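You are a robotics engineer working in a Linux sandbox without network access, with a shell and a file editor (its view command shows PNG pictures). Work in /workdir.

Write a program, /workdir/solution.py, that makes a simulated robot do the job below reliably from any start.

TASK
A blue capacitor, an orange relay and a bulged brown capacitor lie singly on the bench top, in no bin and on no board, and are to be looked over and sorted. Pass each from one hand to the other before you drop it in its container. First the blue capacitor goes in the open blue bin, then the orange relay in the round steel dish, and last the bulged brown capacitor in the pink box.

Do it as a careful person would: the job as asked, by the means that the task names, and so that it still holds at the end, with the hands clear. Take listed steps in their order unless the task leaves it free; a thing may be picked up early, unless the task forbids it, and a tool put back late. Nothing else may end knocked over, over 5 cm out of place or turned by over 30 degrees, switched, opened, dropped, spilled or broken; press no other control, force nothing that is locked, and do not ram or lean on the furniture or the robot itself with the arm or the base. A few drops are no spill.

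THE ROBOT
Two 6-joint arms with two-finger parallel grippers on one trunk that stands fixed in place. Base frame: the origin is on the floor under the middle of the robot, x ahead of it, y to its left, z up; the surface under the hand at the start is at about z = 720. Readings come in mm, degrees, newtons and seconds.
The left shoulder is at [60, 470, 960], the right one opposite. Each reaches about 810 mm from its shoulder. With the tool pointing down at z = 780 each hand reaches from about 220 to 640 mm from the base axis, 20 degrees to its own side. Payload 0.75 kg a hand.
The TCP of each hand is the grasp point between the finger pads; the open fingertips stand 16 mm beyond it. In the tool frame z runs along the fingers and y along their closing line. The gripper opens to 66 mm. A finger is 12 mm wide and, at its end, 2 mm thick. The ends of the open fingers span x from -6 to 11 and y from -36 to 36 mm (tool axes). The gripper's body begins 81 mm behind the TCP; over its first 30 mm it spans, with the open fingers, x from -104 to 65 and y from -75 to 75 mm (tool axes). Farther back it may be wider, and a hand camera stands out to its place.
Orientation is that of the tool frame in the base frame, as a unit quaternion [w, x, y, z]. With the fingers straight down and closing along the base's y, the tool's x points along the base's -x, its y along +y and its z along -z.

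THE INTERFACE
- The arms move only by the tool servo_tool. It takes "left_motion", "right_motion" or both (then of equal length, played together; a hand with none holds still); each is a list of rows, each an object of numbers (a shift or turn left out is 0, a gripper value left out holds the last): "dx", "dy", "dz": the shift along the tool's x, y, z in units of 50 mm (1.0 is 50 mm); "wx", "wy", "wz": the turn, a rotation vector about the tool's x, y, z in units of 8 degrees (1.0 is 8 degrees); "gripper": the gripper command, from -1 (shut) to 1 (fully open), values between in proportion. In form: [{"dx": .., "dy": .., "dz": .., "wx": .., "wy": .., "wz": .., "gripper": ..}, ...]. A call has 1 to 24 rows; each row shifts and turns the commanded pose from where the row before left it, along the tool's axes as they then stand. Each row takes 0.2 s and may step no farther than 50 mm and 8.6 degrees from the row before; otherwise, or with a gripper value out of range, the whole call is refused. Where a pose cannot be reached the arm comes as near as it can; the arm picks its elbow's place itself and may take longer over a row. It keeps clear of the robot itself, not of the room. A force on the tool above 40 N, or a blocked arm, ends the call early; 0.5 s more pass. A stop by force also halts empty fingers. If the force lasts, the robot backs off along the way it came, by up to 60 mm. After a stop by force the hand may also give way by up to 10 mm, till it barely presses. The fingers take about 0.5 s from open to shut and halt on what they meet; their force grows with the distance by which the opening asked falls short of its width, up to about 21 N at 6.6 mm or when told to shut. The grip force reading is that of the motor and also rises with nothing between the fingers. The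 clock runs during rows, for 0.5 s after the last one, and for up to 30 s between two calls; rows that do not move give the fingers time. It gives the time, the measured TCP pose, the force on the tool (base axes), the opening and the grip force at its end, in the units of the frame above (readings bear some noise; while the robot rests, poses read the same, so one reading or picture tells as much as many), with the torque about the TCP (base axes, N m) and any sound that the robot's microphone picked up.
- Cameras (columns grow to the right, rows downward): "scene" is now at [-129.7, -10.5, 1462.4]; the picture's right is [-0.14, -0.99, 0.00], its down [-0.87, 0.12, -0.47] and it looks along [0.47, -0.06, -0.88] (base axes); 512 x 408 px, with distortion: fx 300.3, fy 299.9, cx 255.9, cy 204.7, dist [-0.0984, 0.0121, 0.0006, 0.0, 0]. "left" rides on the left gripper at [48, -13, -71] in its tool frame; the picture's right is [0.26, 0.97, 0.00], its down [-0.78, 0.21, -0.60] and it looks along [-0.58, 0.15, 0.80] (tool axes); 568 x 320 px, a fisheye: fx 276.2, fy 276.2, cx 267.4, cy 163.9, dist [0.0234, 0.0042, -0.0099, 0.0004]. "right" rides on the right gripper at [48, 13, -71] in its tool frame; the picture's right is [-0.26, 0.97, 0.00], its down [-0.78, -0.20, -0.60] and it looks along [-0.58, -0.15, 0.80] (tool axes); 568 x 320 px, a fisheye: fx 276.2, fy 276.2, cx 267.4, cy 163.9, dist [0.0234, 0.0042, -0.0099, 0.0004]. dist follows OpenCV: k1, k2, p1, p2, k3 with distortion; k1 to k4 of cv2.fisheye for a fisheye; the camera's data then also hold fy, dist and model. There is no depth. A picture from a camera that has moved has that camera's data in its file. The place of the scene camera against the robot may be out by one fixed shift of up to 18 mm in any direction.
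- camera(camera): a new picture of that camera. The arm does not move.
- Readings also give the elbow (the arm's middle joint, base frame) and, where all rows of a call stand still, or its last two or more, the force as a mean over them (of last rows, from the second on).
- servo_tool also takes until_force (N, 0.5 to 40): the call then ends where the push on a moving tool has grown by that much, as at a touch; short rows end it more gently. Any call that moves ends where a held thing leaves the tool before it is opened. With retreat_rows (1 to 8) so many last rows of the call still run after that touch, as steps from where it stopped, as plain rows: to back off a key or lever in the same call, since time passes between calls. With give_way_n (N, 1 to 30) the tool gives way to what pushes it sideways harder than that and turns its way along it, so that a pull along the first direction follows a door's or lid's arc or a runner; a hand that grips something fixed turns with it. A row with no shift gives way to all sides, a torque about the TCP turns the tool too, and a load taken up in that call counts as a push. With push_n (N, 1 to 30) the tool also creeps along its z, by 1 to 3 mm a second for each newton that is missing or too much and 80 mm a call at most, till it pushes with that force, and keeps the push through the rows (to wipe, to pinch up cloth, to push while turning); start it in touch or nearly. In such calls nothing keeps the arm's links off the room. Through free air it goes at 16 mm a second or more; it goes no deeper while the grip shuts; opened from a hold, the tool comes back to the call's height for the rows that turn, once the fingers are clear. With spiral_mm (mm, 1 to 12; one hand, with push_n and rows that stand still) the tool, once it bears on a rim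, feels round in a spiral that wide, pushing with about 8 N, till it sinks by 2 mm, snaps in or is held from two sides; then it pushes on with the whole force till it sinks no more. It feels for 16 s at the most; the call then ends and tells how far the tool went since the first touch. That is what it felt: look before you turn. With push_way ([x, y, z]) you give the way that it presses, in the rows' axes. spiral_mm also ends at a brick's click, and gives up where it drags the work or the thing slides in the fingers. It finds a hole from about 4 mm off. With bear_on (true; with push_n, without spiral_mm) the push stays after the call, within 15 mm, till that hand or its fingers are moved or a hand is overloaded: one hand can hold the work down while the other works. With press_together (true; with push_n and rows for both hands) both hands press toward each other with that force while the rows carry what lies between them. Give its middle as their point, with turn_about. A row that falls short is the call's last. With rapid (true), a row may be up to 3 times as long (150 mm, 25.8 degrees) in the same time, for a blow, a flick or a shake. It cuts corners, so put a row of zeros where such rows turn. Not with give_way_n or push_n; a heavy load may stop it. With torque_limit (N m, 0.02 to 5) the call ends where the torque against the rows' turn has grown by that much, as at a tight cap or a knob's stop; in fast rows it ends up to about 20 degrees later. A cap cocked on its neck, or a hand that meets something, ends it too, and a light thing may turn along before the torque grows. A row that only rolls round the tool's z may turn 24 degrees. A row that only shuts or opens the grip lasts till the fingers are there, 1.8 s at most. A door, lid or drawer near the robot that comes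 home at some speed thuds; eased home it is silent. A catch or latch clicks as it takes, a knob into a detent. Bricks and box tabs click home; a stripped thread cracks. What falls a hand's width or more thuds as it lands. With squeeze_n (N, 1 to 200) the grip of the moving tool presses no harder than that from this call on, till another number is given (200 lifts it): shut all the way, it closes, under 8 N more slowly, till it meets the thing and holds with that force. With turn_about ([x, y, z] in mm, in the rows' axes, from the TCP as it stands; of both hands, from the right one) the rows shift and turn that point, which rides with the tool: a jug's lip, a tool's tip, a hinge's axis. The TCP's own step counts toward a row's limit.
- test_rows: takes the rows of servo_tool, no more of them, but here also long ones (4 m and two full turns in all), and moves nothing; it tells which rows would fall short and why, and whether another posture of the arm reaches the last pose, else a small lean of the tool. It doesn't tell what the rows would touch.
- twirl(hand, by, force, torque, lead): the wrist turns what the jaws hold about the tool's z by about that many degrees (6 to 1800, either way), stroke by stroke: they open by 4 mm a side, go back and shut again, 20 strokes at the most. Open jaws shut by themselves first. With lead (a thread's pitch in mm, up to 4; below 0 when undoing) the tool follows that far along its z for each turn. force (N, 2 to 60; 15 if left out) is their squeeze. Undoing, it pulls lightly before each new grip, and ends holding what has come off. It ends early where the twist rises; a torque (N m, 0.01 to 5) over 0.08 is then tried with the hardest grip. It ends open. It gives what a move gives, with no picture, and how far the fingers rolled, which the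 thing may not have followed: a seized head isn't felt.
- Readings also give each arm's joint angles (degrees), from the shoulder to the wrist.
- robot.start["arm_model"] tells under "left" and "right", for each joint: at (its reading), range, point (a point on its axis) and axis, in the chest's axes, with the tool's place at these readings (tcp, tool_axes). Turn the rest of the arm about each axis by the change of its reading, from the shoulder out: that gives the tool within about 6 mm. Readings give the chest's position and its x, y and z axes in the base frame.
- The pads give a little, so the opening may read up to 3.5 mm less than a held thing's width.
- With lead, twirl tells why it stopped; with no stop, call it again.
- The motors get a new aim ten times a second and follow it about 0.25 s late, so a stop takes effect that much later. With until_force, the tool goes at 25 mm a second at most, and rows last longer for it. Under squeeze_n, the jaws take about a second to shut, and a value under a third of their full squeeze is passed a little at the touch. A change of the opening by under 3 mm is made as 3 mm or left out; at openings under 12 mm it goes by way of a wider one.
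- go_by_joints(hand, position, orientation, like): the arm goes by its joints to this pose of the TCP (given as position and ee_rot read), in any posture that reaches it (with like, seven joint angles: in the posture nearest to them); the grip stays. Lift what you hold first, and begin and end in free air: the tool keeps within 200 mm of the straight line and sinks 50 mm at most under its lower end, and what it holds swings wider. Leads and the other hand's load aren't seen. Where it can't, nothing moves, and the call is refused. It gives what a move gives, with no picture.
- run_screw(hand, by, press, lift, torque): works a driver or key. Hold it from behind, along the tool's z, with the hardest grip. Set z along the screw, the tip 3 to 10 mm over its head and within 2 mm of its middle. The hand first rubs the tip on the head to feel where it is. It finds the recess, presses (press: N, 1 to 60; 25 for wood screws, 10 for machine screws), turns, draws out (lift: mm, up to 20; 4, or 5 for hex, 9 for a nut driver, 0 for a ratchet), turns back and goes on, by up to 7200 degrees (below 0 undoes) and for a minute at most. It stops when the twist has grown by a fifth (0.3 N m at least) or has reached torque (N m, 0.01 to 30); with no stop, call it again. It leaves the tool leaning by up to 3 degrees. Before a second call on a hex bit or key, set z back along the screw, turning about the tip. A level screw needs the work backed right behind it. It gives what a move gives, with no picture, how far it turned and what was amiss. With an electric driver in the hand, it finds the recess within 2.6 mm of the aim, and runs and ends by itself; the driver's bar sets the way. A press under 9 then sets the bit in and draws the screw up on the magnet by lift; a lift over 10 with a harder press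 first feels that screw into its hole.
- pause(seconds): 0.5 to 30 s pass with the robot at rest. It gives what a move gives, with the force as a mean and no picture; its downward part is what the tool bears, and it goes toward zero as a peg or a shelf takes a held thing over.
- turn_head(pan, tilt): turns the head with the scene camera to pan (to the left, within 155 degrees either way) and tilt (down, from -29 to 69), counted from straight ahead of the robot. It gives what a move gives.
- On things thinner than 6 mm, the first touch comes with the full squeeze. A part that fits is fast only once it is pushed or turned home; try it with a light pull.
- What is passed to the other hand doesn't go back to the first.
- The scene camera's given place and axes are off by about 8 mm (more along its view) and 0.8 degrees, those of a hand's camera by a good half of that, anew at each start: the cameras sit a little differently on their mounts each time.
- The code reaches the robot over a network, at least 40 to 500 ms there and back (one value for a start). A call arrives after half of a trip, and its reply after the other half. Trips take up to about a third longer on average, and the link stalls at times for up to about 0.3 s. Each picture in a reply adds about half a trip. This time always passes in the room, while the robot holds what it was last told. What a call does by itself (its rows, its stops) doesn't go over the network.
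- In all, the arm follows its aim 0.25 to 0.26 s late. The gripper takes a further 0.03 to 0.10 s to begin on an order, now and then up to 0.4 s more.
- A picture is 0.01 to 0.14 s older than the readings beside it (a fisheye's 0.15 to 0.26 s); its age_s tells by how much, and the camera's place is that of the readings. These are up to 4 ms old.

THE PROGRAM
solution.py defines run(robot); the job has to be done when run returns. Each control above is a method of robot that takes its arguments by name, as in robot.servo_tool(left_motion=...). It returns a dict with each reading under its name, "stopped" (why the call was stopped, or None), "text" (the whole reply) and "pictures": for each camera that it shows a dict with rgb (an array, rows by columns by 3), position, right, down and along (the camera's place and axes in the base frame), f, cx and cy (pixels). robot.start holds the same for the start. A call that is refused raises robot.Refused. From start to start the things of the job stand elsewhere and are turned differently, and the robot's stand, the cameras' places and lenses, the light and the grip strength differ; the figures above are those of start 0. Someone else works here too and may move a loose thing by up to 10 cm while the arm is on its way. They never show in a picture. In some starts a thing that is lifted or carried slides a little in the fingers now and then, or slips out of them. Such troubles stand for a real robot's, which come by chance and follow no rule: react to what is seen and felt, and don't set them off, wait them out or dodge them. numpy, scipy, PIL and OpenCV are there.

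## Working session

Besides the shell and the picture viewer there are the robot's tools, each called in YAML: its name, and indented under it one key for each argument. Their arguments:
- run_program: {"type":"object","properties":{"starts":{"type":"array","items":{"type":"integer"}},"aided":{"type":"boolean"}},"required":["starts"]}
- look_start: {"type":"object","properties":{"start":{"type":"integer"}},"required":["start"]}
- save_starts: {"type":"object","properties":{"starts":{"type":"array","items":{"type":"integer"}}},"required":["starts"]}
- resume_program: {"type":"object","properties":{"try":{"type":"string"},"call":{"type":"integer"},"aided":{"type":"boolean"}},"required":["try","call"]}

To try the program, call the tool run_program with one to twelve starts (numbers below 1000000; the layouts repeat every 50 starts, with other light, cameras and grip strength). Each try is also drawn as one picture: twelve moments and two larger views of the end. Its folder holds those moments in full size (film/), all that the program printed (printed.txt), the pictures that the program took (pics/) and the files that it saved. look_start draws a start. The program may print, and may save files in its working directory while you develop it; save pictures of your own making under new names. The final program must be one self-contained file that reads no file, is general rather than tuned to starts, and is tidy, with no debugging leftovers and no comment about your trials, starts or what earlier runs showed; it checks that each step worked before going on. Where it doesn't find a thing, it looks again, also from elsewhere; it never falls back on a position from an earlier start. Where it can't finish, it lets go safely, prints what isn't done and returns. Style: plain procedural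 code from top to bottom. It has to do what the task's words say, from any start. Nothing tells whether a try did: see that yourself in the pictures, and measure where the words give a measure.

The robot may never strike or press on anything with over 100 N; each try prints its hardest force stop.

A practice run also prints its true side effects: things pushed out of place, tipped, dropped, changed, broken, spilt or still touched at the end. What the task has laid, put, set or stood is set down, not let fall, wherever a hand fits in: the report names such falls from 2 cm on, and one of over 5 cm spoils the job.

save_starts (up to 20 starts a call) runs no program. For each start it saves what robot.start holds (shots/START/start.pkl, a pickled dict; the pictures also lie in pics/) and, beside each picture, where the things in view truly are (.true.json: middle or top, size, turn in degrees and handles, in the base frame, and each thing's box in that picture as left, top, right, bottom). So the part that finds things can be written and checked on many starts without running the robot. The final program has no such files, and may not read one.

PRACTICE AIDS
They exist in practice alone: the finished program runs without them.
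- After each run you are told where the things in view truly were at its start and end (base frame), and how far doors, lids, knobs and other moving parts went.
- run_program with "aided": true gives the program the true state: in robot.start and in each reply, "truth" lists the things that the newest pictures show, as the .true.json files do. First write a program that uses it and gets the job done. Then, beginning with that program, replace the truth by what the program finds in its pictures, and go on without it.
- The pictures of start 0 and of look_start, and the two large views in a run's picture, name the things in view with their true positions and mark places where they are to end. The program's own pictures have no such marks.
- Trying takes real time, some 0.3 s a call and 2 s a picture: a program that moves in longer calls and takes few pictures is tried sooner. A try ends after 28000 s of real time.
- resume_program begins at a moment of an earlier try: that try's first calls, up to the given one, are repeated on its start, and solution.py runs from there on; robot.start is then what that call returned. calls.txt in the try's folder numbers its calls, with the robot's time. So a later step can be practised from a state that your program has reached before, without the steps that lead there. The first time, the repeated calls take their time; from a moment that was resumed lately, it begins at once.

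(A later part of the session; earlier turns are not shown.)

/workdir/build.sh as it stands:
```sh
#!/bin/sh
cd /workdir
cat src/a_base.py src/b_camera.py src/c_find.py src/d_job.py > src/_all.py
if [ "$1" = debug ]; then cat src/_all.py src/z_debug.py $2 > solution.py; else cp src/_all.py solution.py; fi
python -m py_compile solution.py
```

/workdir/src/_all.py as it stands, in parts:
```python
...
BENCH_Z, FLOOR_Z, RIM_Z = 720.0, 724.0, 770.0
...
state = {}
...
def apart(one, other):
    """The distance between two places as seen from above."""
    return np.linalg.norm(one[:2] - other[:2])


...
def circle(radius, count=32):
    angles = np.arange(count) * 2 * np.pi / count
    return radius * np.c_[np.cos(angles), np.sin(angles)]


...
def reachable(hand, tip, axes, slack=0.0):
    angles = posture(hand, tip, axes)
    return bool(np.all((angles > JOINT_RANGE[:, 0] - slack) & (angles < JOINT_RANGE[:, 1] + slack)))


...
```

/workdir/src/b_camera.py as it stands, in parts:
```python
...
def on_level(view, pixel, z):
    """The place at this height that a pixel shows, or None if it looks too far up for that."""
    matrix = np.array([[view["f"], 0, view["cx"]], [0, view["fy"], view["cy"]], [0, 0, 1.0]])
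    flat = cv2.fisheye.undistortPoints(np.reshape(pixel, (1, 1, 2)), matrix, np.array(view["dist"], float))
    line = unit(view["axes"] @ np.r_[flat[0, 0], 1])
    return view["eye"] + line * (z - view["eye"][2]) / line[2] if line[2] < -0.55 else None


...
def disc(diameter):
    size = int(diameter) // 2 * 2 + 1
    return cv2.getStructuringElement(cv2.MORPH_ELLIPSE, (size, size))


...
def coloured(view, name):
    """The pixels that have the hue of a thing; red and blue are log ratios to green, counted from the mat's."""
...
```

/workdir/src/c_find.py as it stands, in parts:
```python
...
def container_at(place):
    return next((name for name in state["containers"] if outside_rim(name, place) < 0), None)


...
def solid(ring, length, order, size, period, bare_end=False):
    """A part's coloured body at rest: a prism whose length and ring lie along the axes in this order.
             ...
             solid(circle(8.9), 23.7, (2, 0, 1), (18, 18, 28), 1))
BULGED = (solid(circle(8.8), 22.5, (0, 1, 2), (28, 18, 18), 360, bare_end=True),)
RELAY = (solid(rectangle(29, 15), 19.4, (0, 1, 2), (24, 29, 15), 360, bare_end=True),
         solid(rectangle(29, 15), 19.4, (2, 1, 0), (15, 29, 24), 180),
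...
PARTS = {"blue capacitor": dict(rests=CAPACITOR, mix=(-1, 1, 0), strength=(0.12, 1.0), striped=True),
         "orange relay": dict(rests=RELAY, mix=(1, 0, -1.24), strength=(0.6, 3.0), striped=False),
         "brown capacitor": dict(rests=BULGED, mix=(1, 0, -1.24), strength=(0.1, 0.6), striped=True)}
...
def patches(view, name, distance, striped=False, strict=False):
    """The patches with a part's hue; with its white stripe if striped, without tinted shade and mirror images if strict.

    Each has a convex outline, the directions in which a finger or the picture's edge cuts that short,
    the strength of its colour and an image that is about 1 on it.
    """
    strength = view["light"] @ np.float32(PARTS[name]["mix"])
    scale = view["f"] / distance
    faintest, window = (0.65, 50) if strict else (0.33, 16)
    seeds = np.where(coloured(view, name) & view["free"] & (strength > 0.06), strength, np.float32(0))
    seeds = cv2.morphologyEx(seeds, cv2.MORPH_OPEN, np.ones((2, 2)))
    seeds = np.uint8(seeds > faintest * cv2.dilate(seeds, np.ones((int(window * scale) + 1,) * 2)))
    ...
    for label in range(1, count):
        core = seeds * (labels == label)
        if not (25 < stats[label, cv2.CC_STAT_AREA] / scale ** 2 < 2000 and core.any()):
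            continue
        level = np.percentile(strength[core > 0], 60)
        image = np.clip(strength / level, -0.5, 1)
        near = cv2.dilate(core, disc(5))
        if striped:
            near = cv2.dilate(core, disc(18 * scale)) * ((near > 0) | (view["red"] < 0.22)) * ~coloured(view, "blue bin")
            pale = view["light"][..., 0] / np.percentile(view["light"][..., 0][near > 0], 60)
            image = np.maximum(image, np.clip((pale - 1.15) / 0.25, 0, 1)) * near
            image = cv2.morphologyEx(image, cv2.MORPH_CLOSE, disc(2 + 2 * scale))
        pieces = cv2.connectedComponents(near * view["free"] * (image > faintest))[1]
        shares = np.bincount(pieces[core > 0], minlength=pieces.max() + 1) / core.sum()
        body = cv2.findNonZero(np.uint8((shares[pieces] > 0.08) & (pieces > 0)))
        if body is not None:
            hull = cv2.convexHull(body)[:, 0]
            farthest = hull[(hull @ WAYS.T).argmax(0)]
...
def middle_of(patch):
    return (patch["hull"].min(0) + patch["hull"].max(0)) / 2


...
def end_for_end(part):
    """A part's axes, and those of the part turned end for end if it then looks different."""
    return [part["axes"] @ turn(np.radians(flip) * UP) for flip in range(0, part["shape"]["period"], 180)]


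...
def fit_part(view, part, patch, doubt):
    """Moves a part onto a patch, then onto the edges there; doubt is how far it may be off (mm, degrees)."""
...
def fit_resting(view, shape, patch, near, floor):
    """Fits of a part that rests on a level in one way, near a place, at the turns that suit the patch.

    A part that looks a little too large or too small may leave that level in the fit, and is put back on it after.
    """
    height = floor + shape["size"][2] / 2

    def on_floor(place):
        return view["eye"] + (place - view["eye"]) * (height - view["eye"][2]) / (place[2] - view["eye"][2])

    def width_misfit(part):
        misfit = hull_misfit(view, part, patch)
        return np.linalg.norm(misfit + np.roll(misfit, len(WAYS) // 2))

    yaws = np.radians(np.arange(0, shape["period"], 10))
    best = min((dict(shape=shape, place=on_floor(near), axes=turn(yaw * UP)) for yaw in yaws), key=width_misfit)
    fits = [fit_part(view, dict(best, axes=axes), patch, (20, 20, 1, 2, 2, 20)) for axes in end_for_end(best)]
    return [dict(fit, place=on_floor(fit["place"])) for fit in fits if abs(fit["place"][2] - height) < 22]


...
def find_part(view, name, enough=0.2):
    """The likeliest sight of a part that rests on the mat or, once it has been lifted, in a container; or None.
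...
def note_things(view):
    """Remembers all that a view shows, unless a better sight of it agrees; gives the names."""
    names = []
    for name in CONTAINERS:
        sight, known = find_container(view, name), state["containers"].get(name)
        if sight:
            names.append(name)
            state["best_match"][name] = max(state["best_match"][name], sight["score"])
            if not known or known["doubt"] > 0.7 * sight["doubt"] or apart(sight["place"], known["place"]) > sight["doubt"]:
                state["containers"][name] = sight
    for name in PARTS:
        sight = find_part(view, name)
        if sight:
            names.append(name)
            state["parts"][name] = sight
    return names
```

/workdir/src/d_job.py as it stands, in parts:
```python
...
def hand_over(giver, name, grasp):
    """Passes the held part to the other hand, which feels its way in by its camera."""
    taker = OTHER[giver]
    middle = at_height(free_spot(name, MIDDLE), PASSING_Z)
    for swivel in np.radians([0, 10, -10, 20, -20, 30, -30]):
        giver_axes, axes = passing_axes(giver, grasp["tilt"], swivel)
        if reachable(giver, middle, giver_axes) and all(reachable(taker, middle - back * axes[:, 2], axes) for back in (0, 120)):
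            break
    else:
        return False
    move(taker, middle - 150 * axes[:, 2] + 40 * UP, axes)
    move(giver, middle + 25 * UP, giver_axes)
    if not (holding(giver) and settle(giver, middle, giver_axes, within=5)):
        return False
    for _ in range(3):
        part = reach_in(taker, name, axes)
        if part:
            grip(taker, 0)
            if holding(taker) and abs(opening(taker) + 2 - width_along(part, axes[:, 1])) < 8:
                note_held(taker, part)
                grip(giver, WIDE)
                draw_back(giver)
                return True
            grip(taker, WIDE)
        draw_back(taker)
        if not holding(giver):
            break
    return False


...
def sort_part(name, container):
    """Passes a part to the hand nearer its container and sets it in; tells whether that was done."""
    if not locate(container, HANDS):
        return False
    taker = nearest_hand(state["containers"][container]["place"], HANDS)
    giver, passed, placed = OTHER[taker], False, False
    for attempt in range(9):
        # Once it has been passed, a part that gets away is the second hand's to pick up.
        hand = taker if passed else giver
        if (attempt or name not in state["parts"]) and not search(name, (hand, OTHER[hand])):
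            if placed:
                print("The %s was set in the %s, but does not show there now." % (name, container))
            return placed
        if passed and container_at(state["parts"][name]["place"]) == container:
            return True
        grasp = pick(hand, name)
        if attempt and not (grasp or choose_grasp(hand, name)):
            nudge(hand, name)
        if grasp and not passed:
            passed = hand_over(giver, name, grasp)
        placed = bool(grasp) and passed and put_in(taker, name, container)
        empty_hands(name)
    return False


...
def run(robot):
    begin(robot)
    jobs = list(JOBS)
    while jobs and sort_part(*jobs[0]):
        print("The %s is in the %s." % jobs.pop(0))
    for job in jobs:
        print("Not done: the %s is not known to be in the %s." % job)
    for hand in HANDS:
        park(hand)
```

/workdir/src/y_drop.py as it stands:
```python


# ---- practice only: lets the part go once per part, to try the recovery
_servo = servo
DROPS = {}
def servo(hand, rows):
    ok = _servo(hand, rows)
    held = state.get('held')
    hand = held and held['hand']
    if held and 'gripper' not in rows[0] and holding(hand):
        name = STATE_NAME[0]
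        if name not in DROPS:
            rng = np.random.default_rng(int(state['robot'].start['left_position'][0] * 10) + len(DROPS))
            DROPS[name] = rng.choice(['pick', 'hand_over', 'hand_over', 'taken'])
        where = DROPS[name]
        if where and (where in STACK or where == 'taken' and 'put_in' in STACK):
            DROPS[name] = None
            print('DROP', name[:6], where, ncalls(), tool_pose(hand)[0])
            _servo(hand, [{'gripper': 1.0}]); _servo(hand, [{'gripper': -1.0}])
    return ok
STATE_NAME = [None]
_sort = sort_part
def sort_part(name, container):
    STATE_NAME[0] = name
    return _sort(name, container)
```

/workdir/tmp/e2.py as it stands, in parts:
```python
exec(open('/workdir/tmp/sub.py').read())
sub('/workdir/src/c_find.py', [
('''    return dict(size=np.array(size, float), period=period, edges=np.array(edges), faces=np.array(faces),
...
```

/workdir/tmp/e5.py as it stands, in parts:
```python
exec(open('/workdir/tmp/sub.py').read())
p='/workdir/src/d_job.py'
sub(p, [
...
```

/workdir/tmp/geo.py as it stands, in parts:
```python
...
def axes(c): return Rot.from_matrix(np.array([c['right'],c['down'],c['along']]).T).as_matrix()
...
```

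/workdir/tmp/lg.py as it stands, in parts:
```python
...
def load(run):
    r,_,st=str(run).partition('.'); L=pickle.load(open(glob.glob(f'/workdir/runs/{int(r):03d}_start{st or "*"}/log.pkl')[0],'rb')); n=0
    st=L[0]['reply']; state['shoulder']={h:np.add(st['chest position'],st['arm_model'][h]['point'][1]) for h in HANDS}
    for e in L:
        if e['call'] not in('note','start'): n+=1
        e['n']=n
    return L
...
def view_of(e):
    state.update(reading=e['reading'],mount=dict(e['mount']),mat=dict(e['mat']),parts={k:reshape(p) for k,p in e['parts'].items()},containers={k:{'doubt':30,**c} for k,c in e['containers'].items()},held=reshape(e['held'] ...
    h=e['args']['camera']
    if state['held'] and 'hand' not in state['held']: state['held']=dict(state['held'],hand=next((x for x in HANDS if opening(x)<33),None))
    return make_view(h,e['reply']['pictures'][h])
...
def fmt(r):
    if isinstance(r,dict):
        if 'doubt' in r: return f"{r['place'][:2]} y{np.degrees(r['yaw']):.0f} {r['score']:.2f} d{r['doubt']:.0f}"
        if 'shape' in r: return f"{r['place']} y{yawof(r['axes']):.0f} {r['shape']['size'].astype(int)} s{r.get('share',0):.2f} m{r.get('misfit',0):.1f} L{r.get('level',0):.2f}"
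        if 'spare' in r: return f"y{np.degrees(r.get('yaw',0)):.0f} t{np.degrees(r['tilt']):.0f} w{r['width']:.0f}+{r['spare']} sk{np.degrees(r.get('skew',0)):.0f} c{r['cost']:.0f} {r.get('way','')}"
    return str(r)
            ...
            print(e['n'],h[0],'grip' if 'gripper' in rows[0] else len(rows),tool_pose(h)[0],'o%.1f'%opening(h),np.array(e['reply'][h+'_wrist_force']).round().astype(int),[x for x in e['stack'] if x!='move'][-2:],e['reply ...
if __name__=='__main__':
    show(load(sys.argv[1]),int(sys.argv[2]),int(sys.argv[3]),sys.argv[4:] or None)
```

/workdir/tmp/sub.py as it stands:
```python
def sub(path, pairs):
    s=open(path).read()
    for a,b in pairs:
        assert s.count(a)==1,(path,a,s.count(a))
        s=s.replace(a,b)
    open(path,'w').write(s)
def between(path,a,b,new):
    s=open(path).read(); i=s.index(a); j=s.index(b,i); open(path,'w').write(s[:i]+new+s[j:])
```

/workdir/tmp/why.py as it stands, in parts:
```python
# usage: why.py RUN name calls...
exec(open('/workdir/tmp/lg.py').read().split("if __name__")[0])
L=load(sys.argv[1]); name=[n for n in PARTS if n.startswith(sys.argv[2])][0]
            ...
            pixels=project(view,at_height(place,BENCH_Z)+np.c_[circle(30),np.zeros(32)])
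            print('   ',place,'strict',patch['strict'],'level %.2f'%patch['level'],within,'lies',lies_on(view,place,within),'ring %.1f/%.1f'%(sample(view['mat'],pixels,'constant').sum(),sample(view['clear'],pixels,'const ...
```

View /workdir/tmp/b.png

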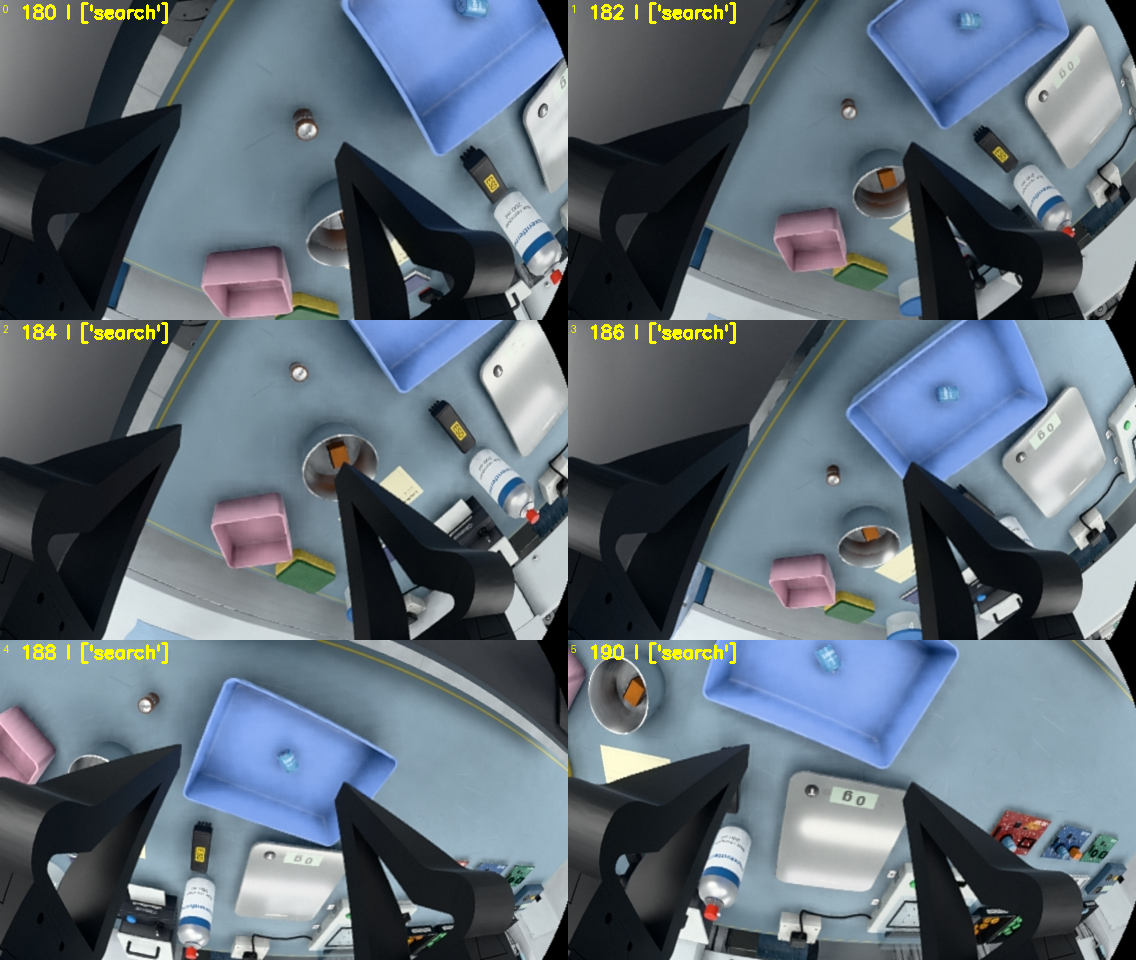

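```bash
cd /workdir && python - <<'E'
exec(open('/workdir/tmp/sub.py').read())
sub('/workdir/src/c_find.py',[
('''BULGED = (solid(circle(8.8), 22.5, (0, 1, 2), (28, 18, 18), 360, bare_end=True),)''',
'''BULGED = (solid(circle(8.8), 22.5, (0, 1, 2), (28, 18, 18), 360, bare_end=True),
          solid(circle(8.8), 22.5, (2, 0, 1), (18, 18, 28), 1))''')])
E
./build.sh debug src/y_drop.py
cat > tmp/why2.py <<'E'
# usage: why2.py RUN name from to
exec(open('/workdir/tmp/lg.py').read().split("if __name__")[0])
L=load(sys.argv[1]); name=[n for n in PARTS if n.startswith(sys.argv[2])][0]
for e in L:
    if e['call']=='camera' and int(sys.argv[3])<=e['n']<=int(sys.argv[4]):
        view=view_of(e); distance=view['eye'][2]-BENCH_Z
        s=find_part(view,name); print(e['n'],e['stack'][-1:],fmt(s))
        if not s:
          for patch in [*patches(view,name,distance,PARTS[name]['striped']),*patches(view,name,distance,strict=True)]:
            place=on_level(view,middle_of(patch),BENCH_Z+9)
            if place is None or apart(place,np.array(eval(sys.argv[5])))>50: continue
            print('      ',place,'strict',patch['strict'],'level %.2f'%patch['level'],[fmt(s) for sh in PARTS[name]['rests'][1:] for s in fit_resting(view,sh,patch,place,BENCH_Z)])
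E
python tmp/why2.py 27.110 br 178 222 "(301,0)"
```

```text
180 ['search'] [299.3  -7.9 734. ] y2 [18 18 28] s0.63 m1.4 L0.00
182 ['search'] [298.4 -11.2 734. ] y0 [18 18 28] s0.71 m2.0 L0.00
184 ['search'] [297.7 -11.4 734. ] y0 [18 18 28] s0.92 m0.8 L0.00
186 ['search'] [300.9 -11.8 734. ] y67 [18 18 28] s0.85 m1.8 L0.00
188 ['search'] [302.3 -13.1 734. ] y55 [18 18 28] s0.77 m1.5 L0.00
190 ['search'] None
192 ['search'] [297.9 -11.2 734. ] y34 [18 18 28] s1.00 m0.5 L0.00
194 ['search'] [304.8 -18.  734. ] y-3 [18 18 28] s0.85 m1.5 L0.00
196 ['search'] [313.8 -28.8 729. ] y-73 [28 18 18] s0.81 m1.4 L0.00
199 ['hover'] [297.  -10.1 734. ] y-2 [18 18 28] s0.52 m1.0 L0.00
202 ['search'] [299.1 -10.6 734. ] y2 [18 18 28] s1.00 m0.3 L0.00
204 ['search'] None
       [299.1 -14.5 729. ] strict False level 0.19 ['[300.6 -16.4 734. ] y1 [18 18 28] s0.73 m3.3 L0.00']
       [297.5 -12.7 729. ] strict True level 0.19 ['[299.1 -14.2 734. ] y12 [18 18 28] s1.00 m4.0 L0.00']
206 ['search'] None
       [297.7 -18.1 729. ] strict False level 0.19 ['[296.8 -11.9 734. ] y0 [18 18 28] s0.45 m2.3 L0.00']
208 ['search'] None
       [300.6 -14.1 729. ] strict False level 0.20 ['[300.1 -11.6 734. ] y-1 [18 18 28] s0.65 m2.6 L0.00']
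       [301.1 -14.6 729. ] strict True level 0.23 ['[299.8 -12.2 734. ] y2 [18 18 28] s1.00 m6.2 L0.00']
210 ['search'] None
       [304.3 -15.9 729. ] strict False level 0.19 ['[301.8 -13.6 734. ] y56 [18 18 28] s0.69 m2.1 L0.00']
       [304.8 -15.2 729. ] strict True level 0.24 ['[301.7 -13.8 734. ] y0 [18 18 28] s1.00 m6.8 L0.00']
212 ['search'] None
214 ['search'] None
       [299.3 -10.2 729. ] strict False level 0.19 ['[294.  -11.8 734. ] y2 [18 18 28] s1.00 m3.4 L0.00']
       [295.8 -11.1 729. ] strict True level 0.22 ['[295.7 -11.5 734. ] y0 [18 18 28] s0.92 m5.6 L0.00']
216 ['search'] [304.8 -18.8 734. ] y65 [18 18 28] s0.92 m1.0 L0.00
219 ['hover'] [297.7 -11.1 734. ] y-1 [18 18 28] s0.98 m0.2 L0.00
222 ['search'] [298.8 -11.  734. ] y1 [18 18 28] s1.00 m0.2 L0.00
```

```bash
cd /workdir && python - <<'E'
exec(open('/workdir/tmp/sub.py').read())
sub('/workdir/src/c_find.py',[
('''    fits = [fit_part(view, dict(best, axes=axes), patch, (20, 20, 1, 2, 2, 20)) for axes in end_for_end(best)]
''','''    doubt = 20, 20, 1, 2, 2, min(20, shape["period"] / 5)
    fits = [fit_part(view, dict(best, axes=axes), patch, doubt) for axes in end_for_end(best)]
''')])
E
./build.sh debug src/y_drop.py; python tmp/why2.py 27.110 br 178 222 "(301,0)" | grep -v "^    "; python tmp/lg.py 27.103 176 190 "brown capacitor" | cut -c1-125;  python tmp/lg.py 27.109 94 112 "orange relay" | cut -c1-125
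```

```text
180 ['search'] [299.6  -7.5 734. ] y0 [18 18 28] s0.60 m1.3 L0.00
182 ['search'] [298.8  -9.7 734. ] y0 [18 18 28] s0.74 m2.1 L0.00
184 ['search'] [295.5 -10.3 734. ] y0 [18 18 28] s0.91 m2.6 L0.00
186 ['search'] [299.6 -12.8 734. ] y0 [18 18 28] s0.82 m1.3 L0.00
188 ['search'] [302.5 -12.2 734. ] y0 [18 18 28] s0.74 m1.6 L0.00
190 ['search'] None
192 ['search'] None
194 ['search'] None
196 ['search'] [313.8 -28.8 729. ] y-73 [28 18 18] s0.81 m1.4 L0.00
199 ['hover'] [297.2 -10.2 734. ] y-0 [18 18 28] s0.52 m0.9 L0.00
202 ['search'] [299.1 -10.6 734. ] y0 [18 18 28] s1.00 m0.3 L0.00
204 ['search'] None
206 ['search'] None
208 ['search'] None
210 ['search'] None
212 ['search'] None
214 ['search'] None
216 ['search'] [305.8 -23.9 729. ] y-102 [28 18 18] s0.79 m1.6 L0.00
219 ['hover'] [297.9 -11.3 734. ] y-0 [18 18 28] s0.98 m0.2 L0.00
222 ['search'] [298.9 -10.8 734. ] y1 [18 18 28] s1.00 m0.2 L0.00
176 l 9 [294.3  13.9 836.1] o66.0 [ 10 -19  -2] ['sort_part', 'search'] 
177 look left ['search']
      find_part ['brown capacitor'] [305.2  -7.1 729. ] y-1 [28 18 18] s1.00 m0.5 L0.00
      search ['brown capacitor'] True
      choose_grasp ['left', 'brown capacitor'] y-1 t0 w18+18 sk0 c-13 
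178 l 9 [292.7 -10.5 804.3] o66.0 [-6 15  4] ['pick', 'hover'] 
179 look left ['hover']
      find_part ['brown capacitor'] [304.3  -6.4 729. ] y-0 [28 18 18] s0.94 m0.4 L0.00
      choose_grasp ['left', 'brown capacitor'] y-0 t0 w18+18 sk0 c-18 
      hover ['left', 'brown capacitor'] y-0 t0 w18+18 sk0 c-18 
180 l grip [292.5 -11.2 803.8] o36.0 [-3  7  4] ['sort_part', 'pick'] 
181 l 4 [292.8  -4.7 771.8] o36.0 [ 1 -3  5] ['descend', 'settle'] 
182 l 2 [296.6  -8.2 774.5] o36.0 [-9 18  2] ['descend', 'settle'] 
183 l 2 [291.1  -2.  767.2] o36.0 [ 10 -18  -6] ['descend', 'settle'] 
      settle ['left'] False
      descend ['left', 'brown capacitor'] False
184 l 5 [290.8  -4.9 824. ] o36.0 [ 1 -2 -8] ['sort_part', 'pick'] 
185 l grip [290.4  -5.2 825. ] o66.0 [ 4 -8 -6] ['sort_part', 'pick'] 
      choose_grasp ['left', 'brown capacitor'] y-0 t0 w18+18 sk0 c-18 
186 l 3 [289.6  -6.4 803.7] o66.0 [ 3 -2  6] ['pick', 'hover'] 
187 look left ['hover']
      find_part ['brown capacitor'] [304.2  -6.6 729. ] y-0 [28 18 18] s0.89 m0.3 L0.00
      choose_grasp ['left', 'brown capacitor'] y-0 t0 w18+18 sk0 c-18 
      hover ['left', 'brown capacitor'] y-0 t0 w18+18 sk0 c-18 
188 l grip [289.2  -5.9 803. ] o36.0 [-2  4  4] ['sort_part', 'pick'] 
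189 l 3 [293.5  -7.3 773.9] o36.0 [-8 16  4] ['descend', 'settle'] 
190 look left ['descend']
      find_part ['brown capacitor'] [304.2  -6.3 729. ] y-0 [28 18 18] s0.89 m0.4 L0.00
94 r 24 [ 309.4 -145.3  951.7] o65.8 [4 0 2] ['sort_part', 'hand_over'] 
95 l grip [292.6 -63.1 822.5] o65.8 [  8 -30  -4] ['sort_part', 'hand_over'] 
96 l grip [292.3 -62.8 822.2] o0.0 [ 2 -8 -6] ['sort_part', 'hand_over'] 
97 l 24 [283.9 -57.2 822.4] o0.0 [ 4 -9  0] ['sort_part', 'hand_over'] stopped in row 5 (left hand): the force on the tool pa
      move ['left'] False
      hand_over ['left', 'orange relay'] False
98 l grip [284.1 -56.9 822.4] o65.8 [ 0  1 -1] ['sort_part'] 
99 r 24 [ 301.6 -368.8  934.9] o65.8 [15  4  2] ['search', 'park'] 
100 r 1 [ 301.8 -369.7  935.4] o65.8 [ 9  4 -3] ['search', 'park'] 
101 l 10 [325.1 -33.3 851.2] o65.8 [ 14 -28   0] ['sort_part', 'search'] 
102 look left ['search']
      find_part ['orange relay'] [289.8 -46.1 727.5] y-162 [24 29 15] s0.99 m1.1 L0.00
      search ['orange relay'] True
      choose_grasp ['left', 'orange relay'] y18 t0 w29+18 sk0 c-13 
103 l 11 [275.8 -51.8 830.8] o65.8 [ 1 -1  4] ['pick', 'hover'] 
104 l 2 [277.1 -51.2 800. ] o65.8 [ 1 -3  4] ['pick', 'hover'] 
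105 look left ['hover']
      find_part ['orange relay'] [289.7 -55.9 727.5] y15 [24 29 15] s1.00 m0.5 L0.00
      choose_grasp ['left', 'orange relay'] y15 t0 w29+18 sk0 c-18 
      hover ['left', 'orange relay'] y15 t0 w29+18 sk0 c-18 
106 l grip [277.1 -49.7 797.1] o47.9 [-8 17  2] ['sort_part', 'pick'] 
107 l 3 [281.1 -59.3 773.9] o47.9 [-8 22  3] ['descend', 'settle'] 
108 look left ['descend']
      find_part ['orange relay'] [252.5 -24.2 727.5] y16 [24 29 15] s0.96 m1.1 L0.00
      descend ['left', 'orange relay'] False
109 l 5 [278.6 -57.2 817.6] o47.9 [-1  0 -8] ['sort_part', 'pick'] 
110 l grip [279.  -57.3 818.3] o65.8 [ 1 -2 -6] ['sort_part', 'pick'] 
      choose_grasp ['left', 'orange relay'] y16 t6 w29+18 sk0 c-4 
111 l 3 [248.7 -26.7 824.9] o65.8 [  8 -22  -4] ['pick', 'hover'] 
112 l 3 [245.9 -26.5 802.7] o65.8 [-3  7  2] ['pick', 'hover'] 
```

```bash
cd /workdir && awk 'length>120{print FILENAME":"FNR": "length}' src/[a-d]_*.py; python - <<'E'
import ast,re
s=open('/workdir/src/_all.py').read(); t=ast.parse(s)
names=[n.name for n in t.body if isinstance(n,ast.FunctionDef)]+[x.id for n in t.body if isinstance(n,ast.Assign) for tt in n.targets for x in ast.walk(tt) if isinstance(x,ast.Name)]
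for n in names:
    c=len(re.findall(r'\b'+n+r'\b',s))
    if c<=2: print(n,c,end='; ')
E
python -m pyflakes src/_all.py 2>&1 | head
```

```text
src/c_find.py:120: 121
src/c_find.py:141: 121
src/c_find.py:314: 124
src/d_job.py:302: 129
row_between 2; park_pose 2; on_level 2; camera_pose 2; measure_mat 2; in_the_way 2; make_view 2; container_template 2; container_evidence 2; fit_resting 2; lies_on 2; find_held 2; pose_over 2; choose_nudge 2; hover 2; descend 2; nudge 2; passing_axes 2; free_spot 2; hand_over 2; reach_in 2; put_in 2; set_down 2; sort_part 2; empty_hands 2; begin 2; run 1; PASSING_Z 2; FINGER_EDGES 2; CAPACITOR 2; BULGED 2; RELAY 2; 
python3.13: No module named pyflakes
```

```bash
cd /workdir && python - <<'E'
exec(open('/workdir/tmp/sub.py').read())
sub('/workdir/src/c_find.py',[
('''    """The patches with a part's hue; with its white stripe if striped, without tinted shade and mirror images if strict.

    Each has a convex outline,''','''    """The patches with a part's hue: with its white stripe if striped, without shade and mirror images if strict.

    Each has a convex outline,'''),
('''            near = cv2.dilate(core, disc(18 * scale)) * ((near > 0) | (view["red"] < 0.22)) * ~coloured(view, "blue bin")
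''','''            possible = ((near > 0) | (view["red"] < 0.22)) & ~coloured(view, "blue bin")
            near = cv2.dilate(core, disc(18 * scale)) * possible
'''),
('''            if not known or known["doubt"] > 0.7 * sight["doubt"] or apart(sight["place"], known["place"]) > sight["doubt"]:
''','''            agrees = known and apart(sight["place"], known["place"]) <= sight["doubt"]
            if not (agrees and known["doubt"] <= 0.7 * sight["doubt"]):
'''),
])
sub('/workdir/src/d_job.py',[
('''        if reachable(giver, middle, giver_axes) and all(reachable(taker, middle - back * axes[:, 2], axes) for back in (0, 120)):
''','''        approach = middle, middle - 120 * axes[:, 2]
        if reachable(giver, middle, giver_axes) and all(reachable(taker, tip, axes) for tip in approach):
'''),
('''        if passed and container_at(state["parts"][name]["place"]) == container:
            return True
''','''        if passed and container_at(state["parts"][name]["place"]) == container:
            print("The %s is in the %s." % (name, container))
            return True
'''),
('''        print("The %s is in the %s." % jobs.pop(0))
''','''        jobs.pop(0)
'''),
])
E
./build.sh debug; awk 'length>120{print FILENAME":"FNR": "length}' src/[a-d]_*.py
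```

```text
(no output)
```

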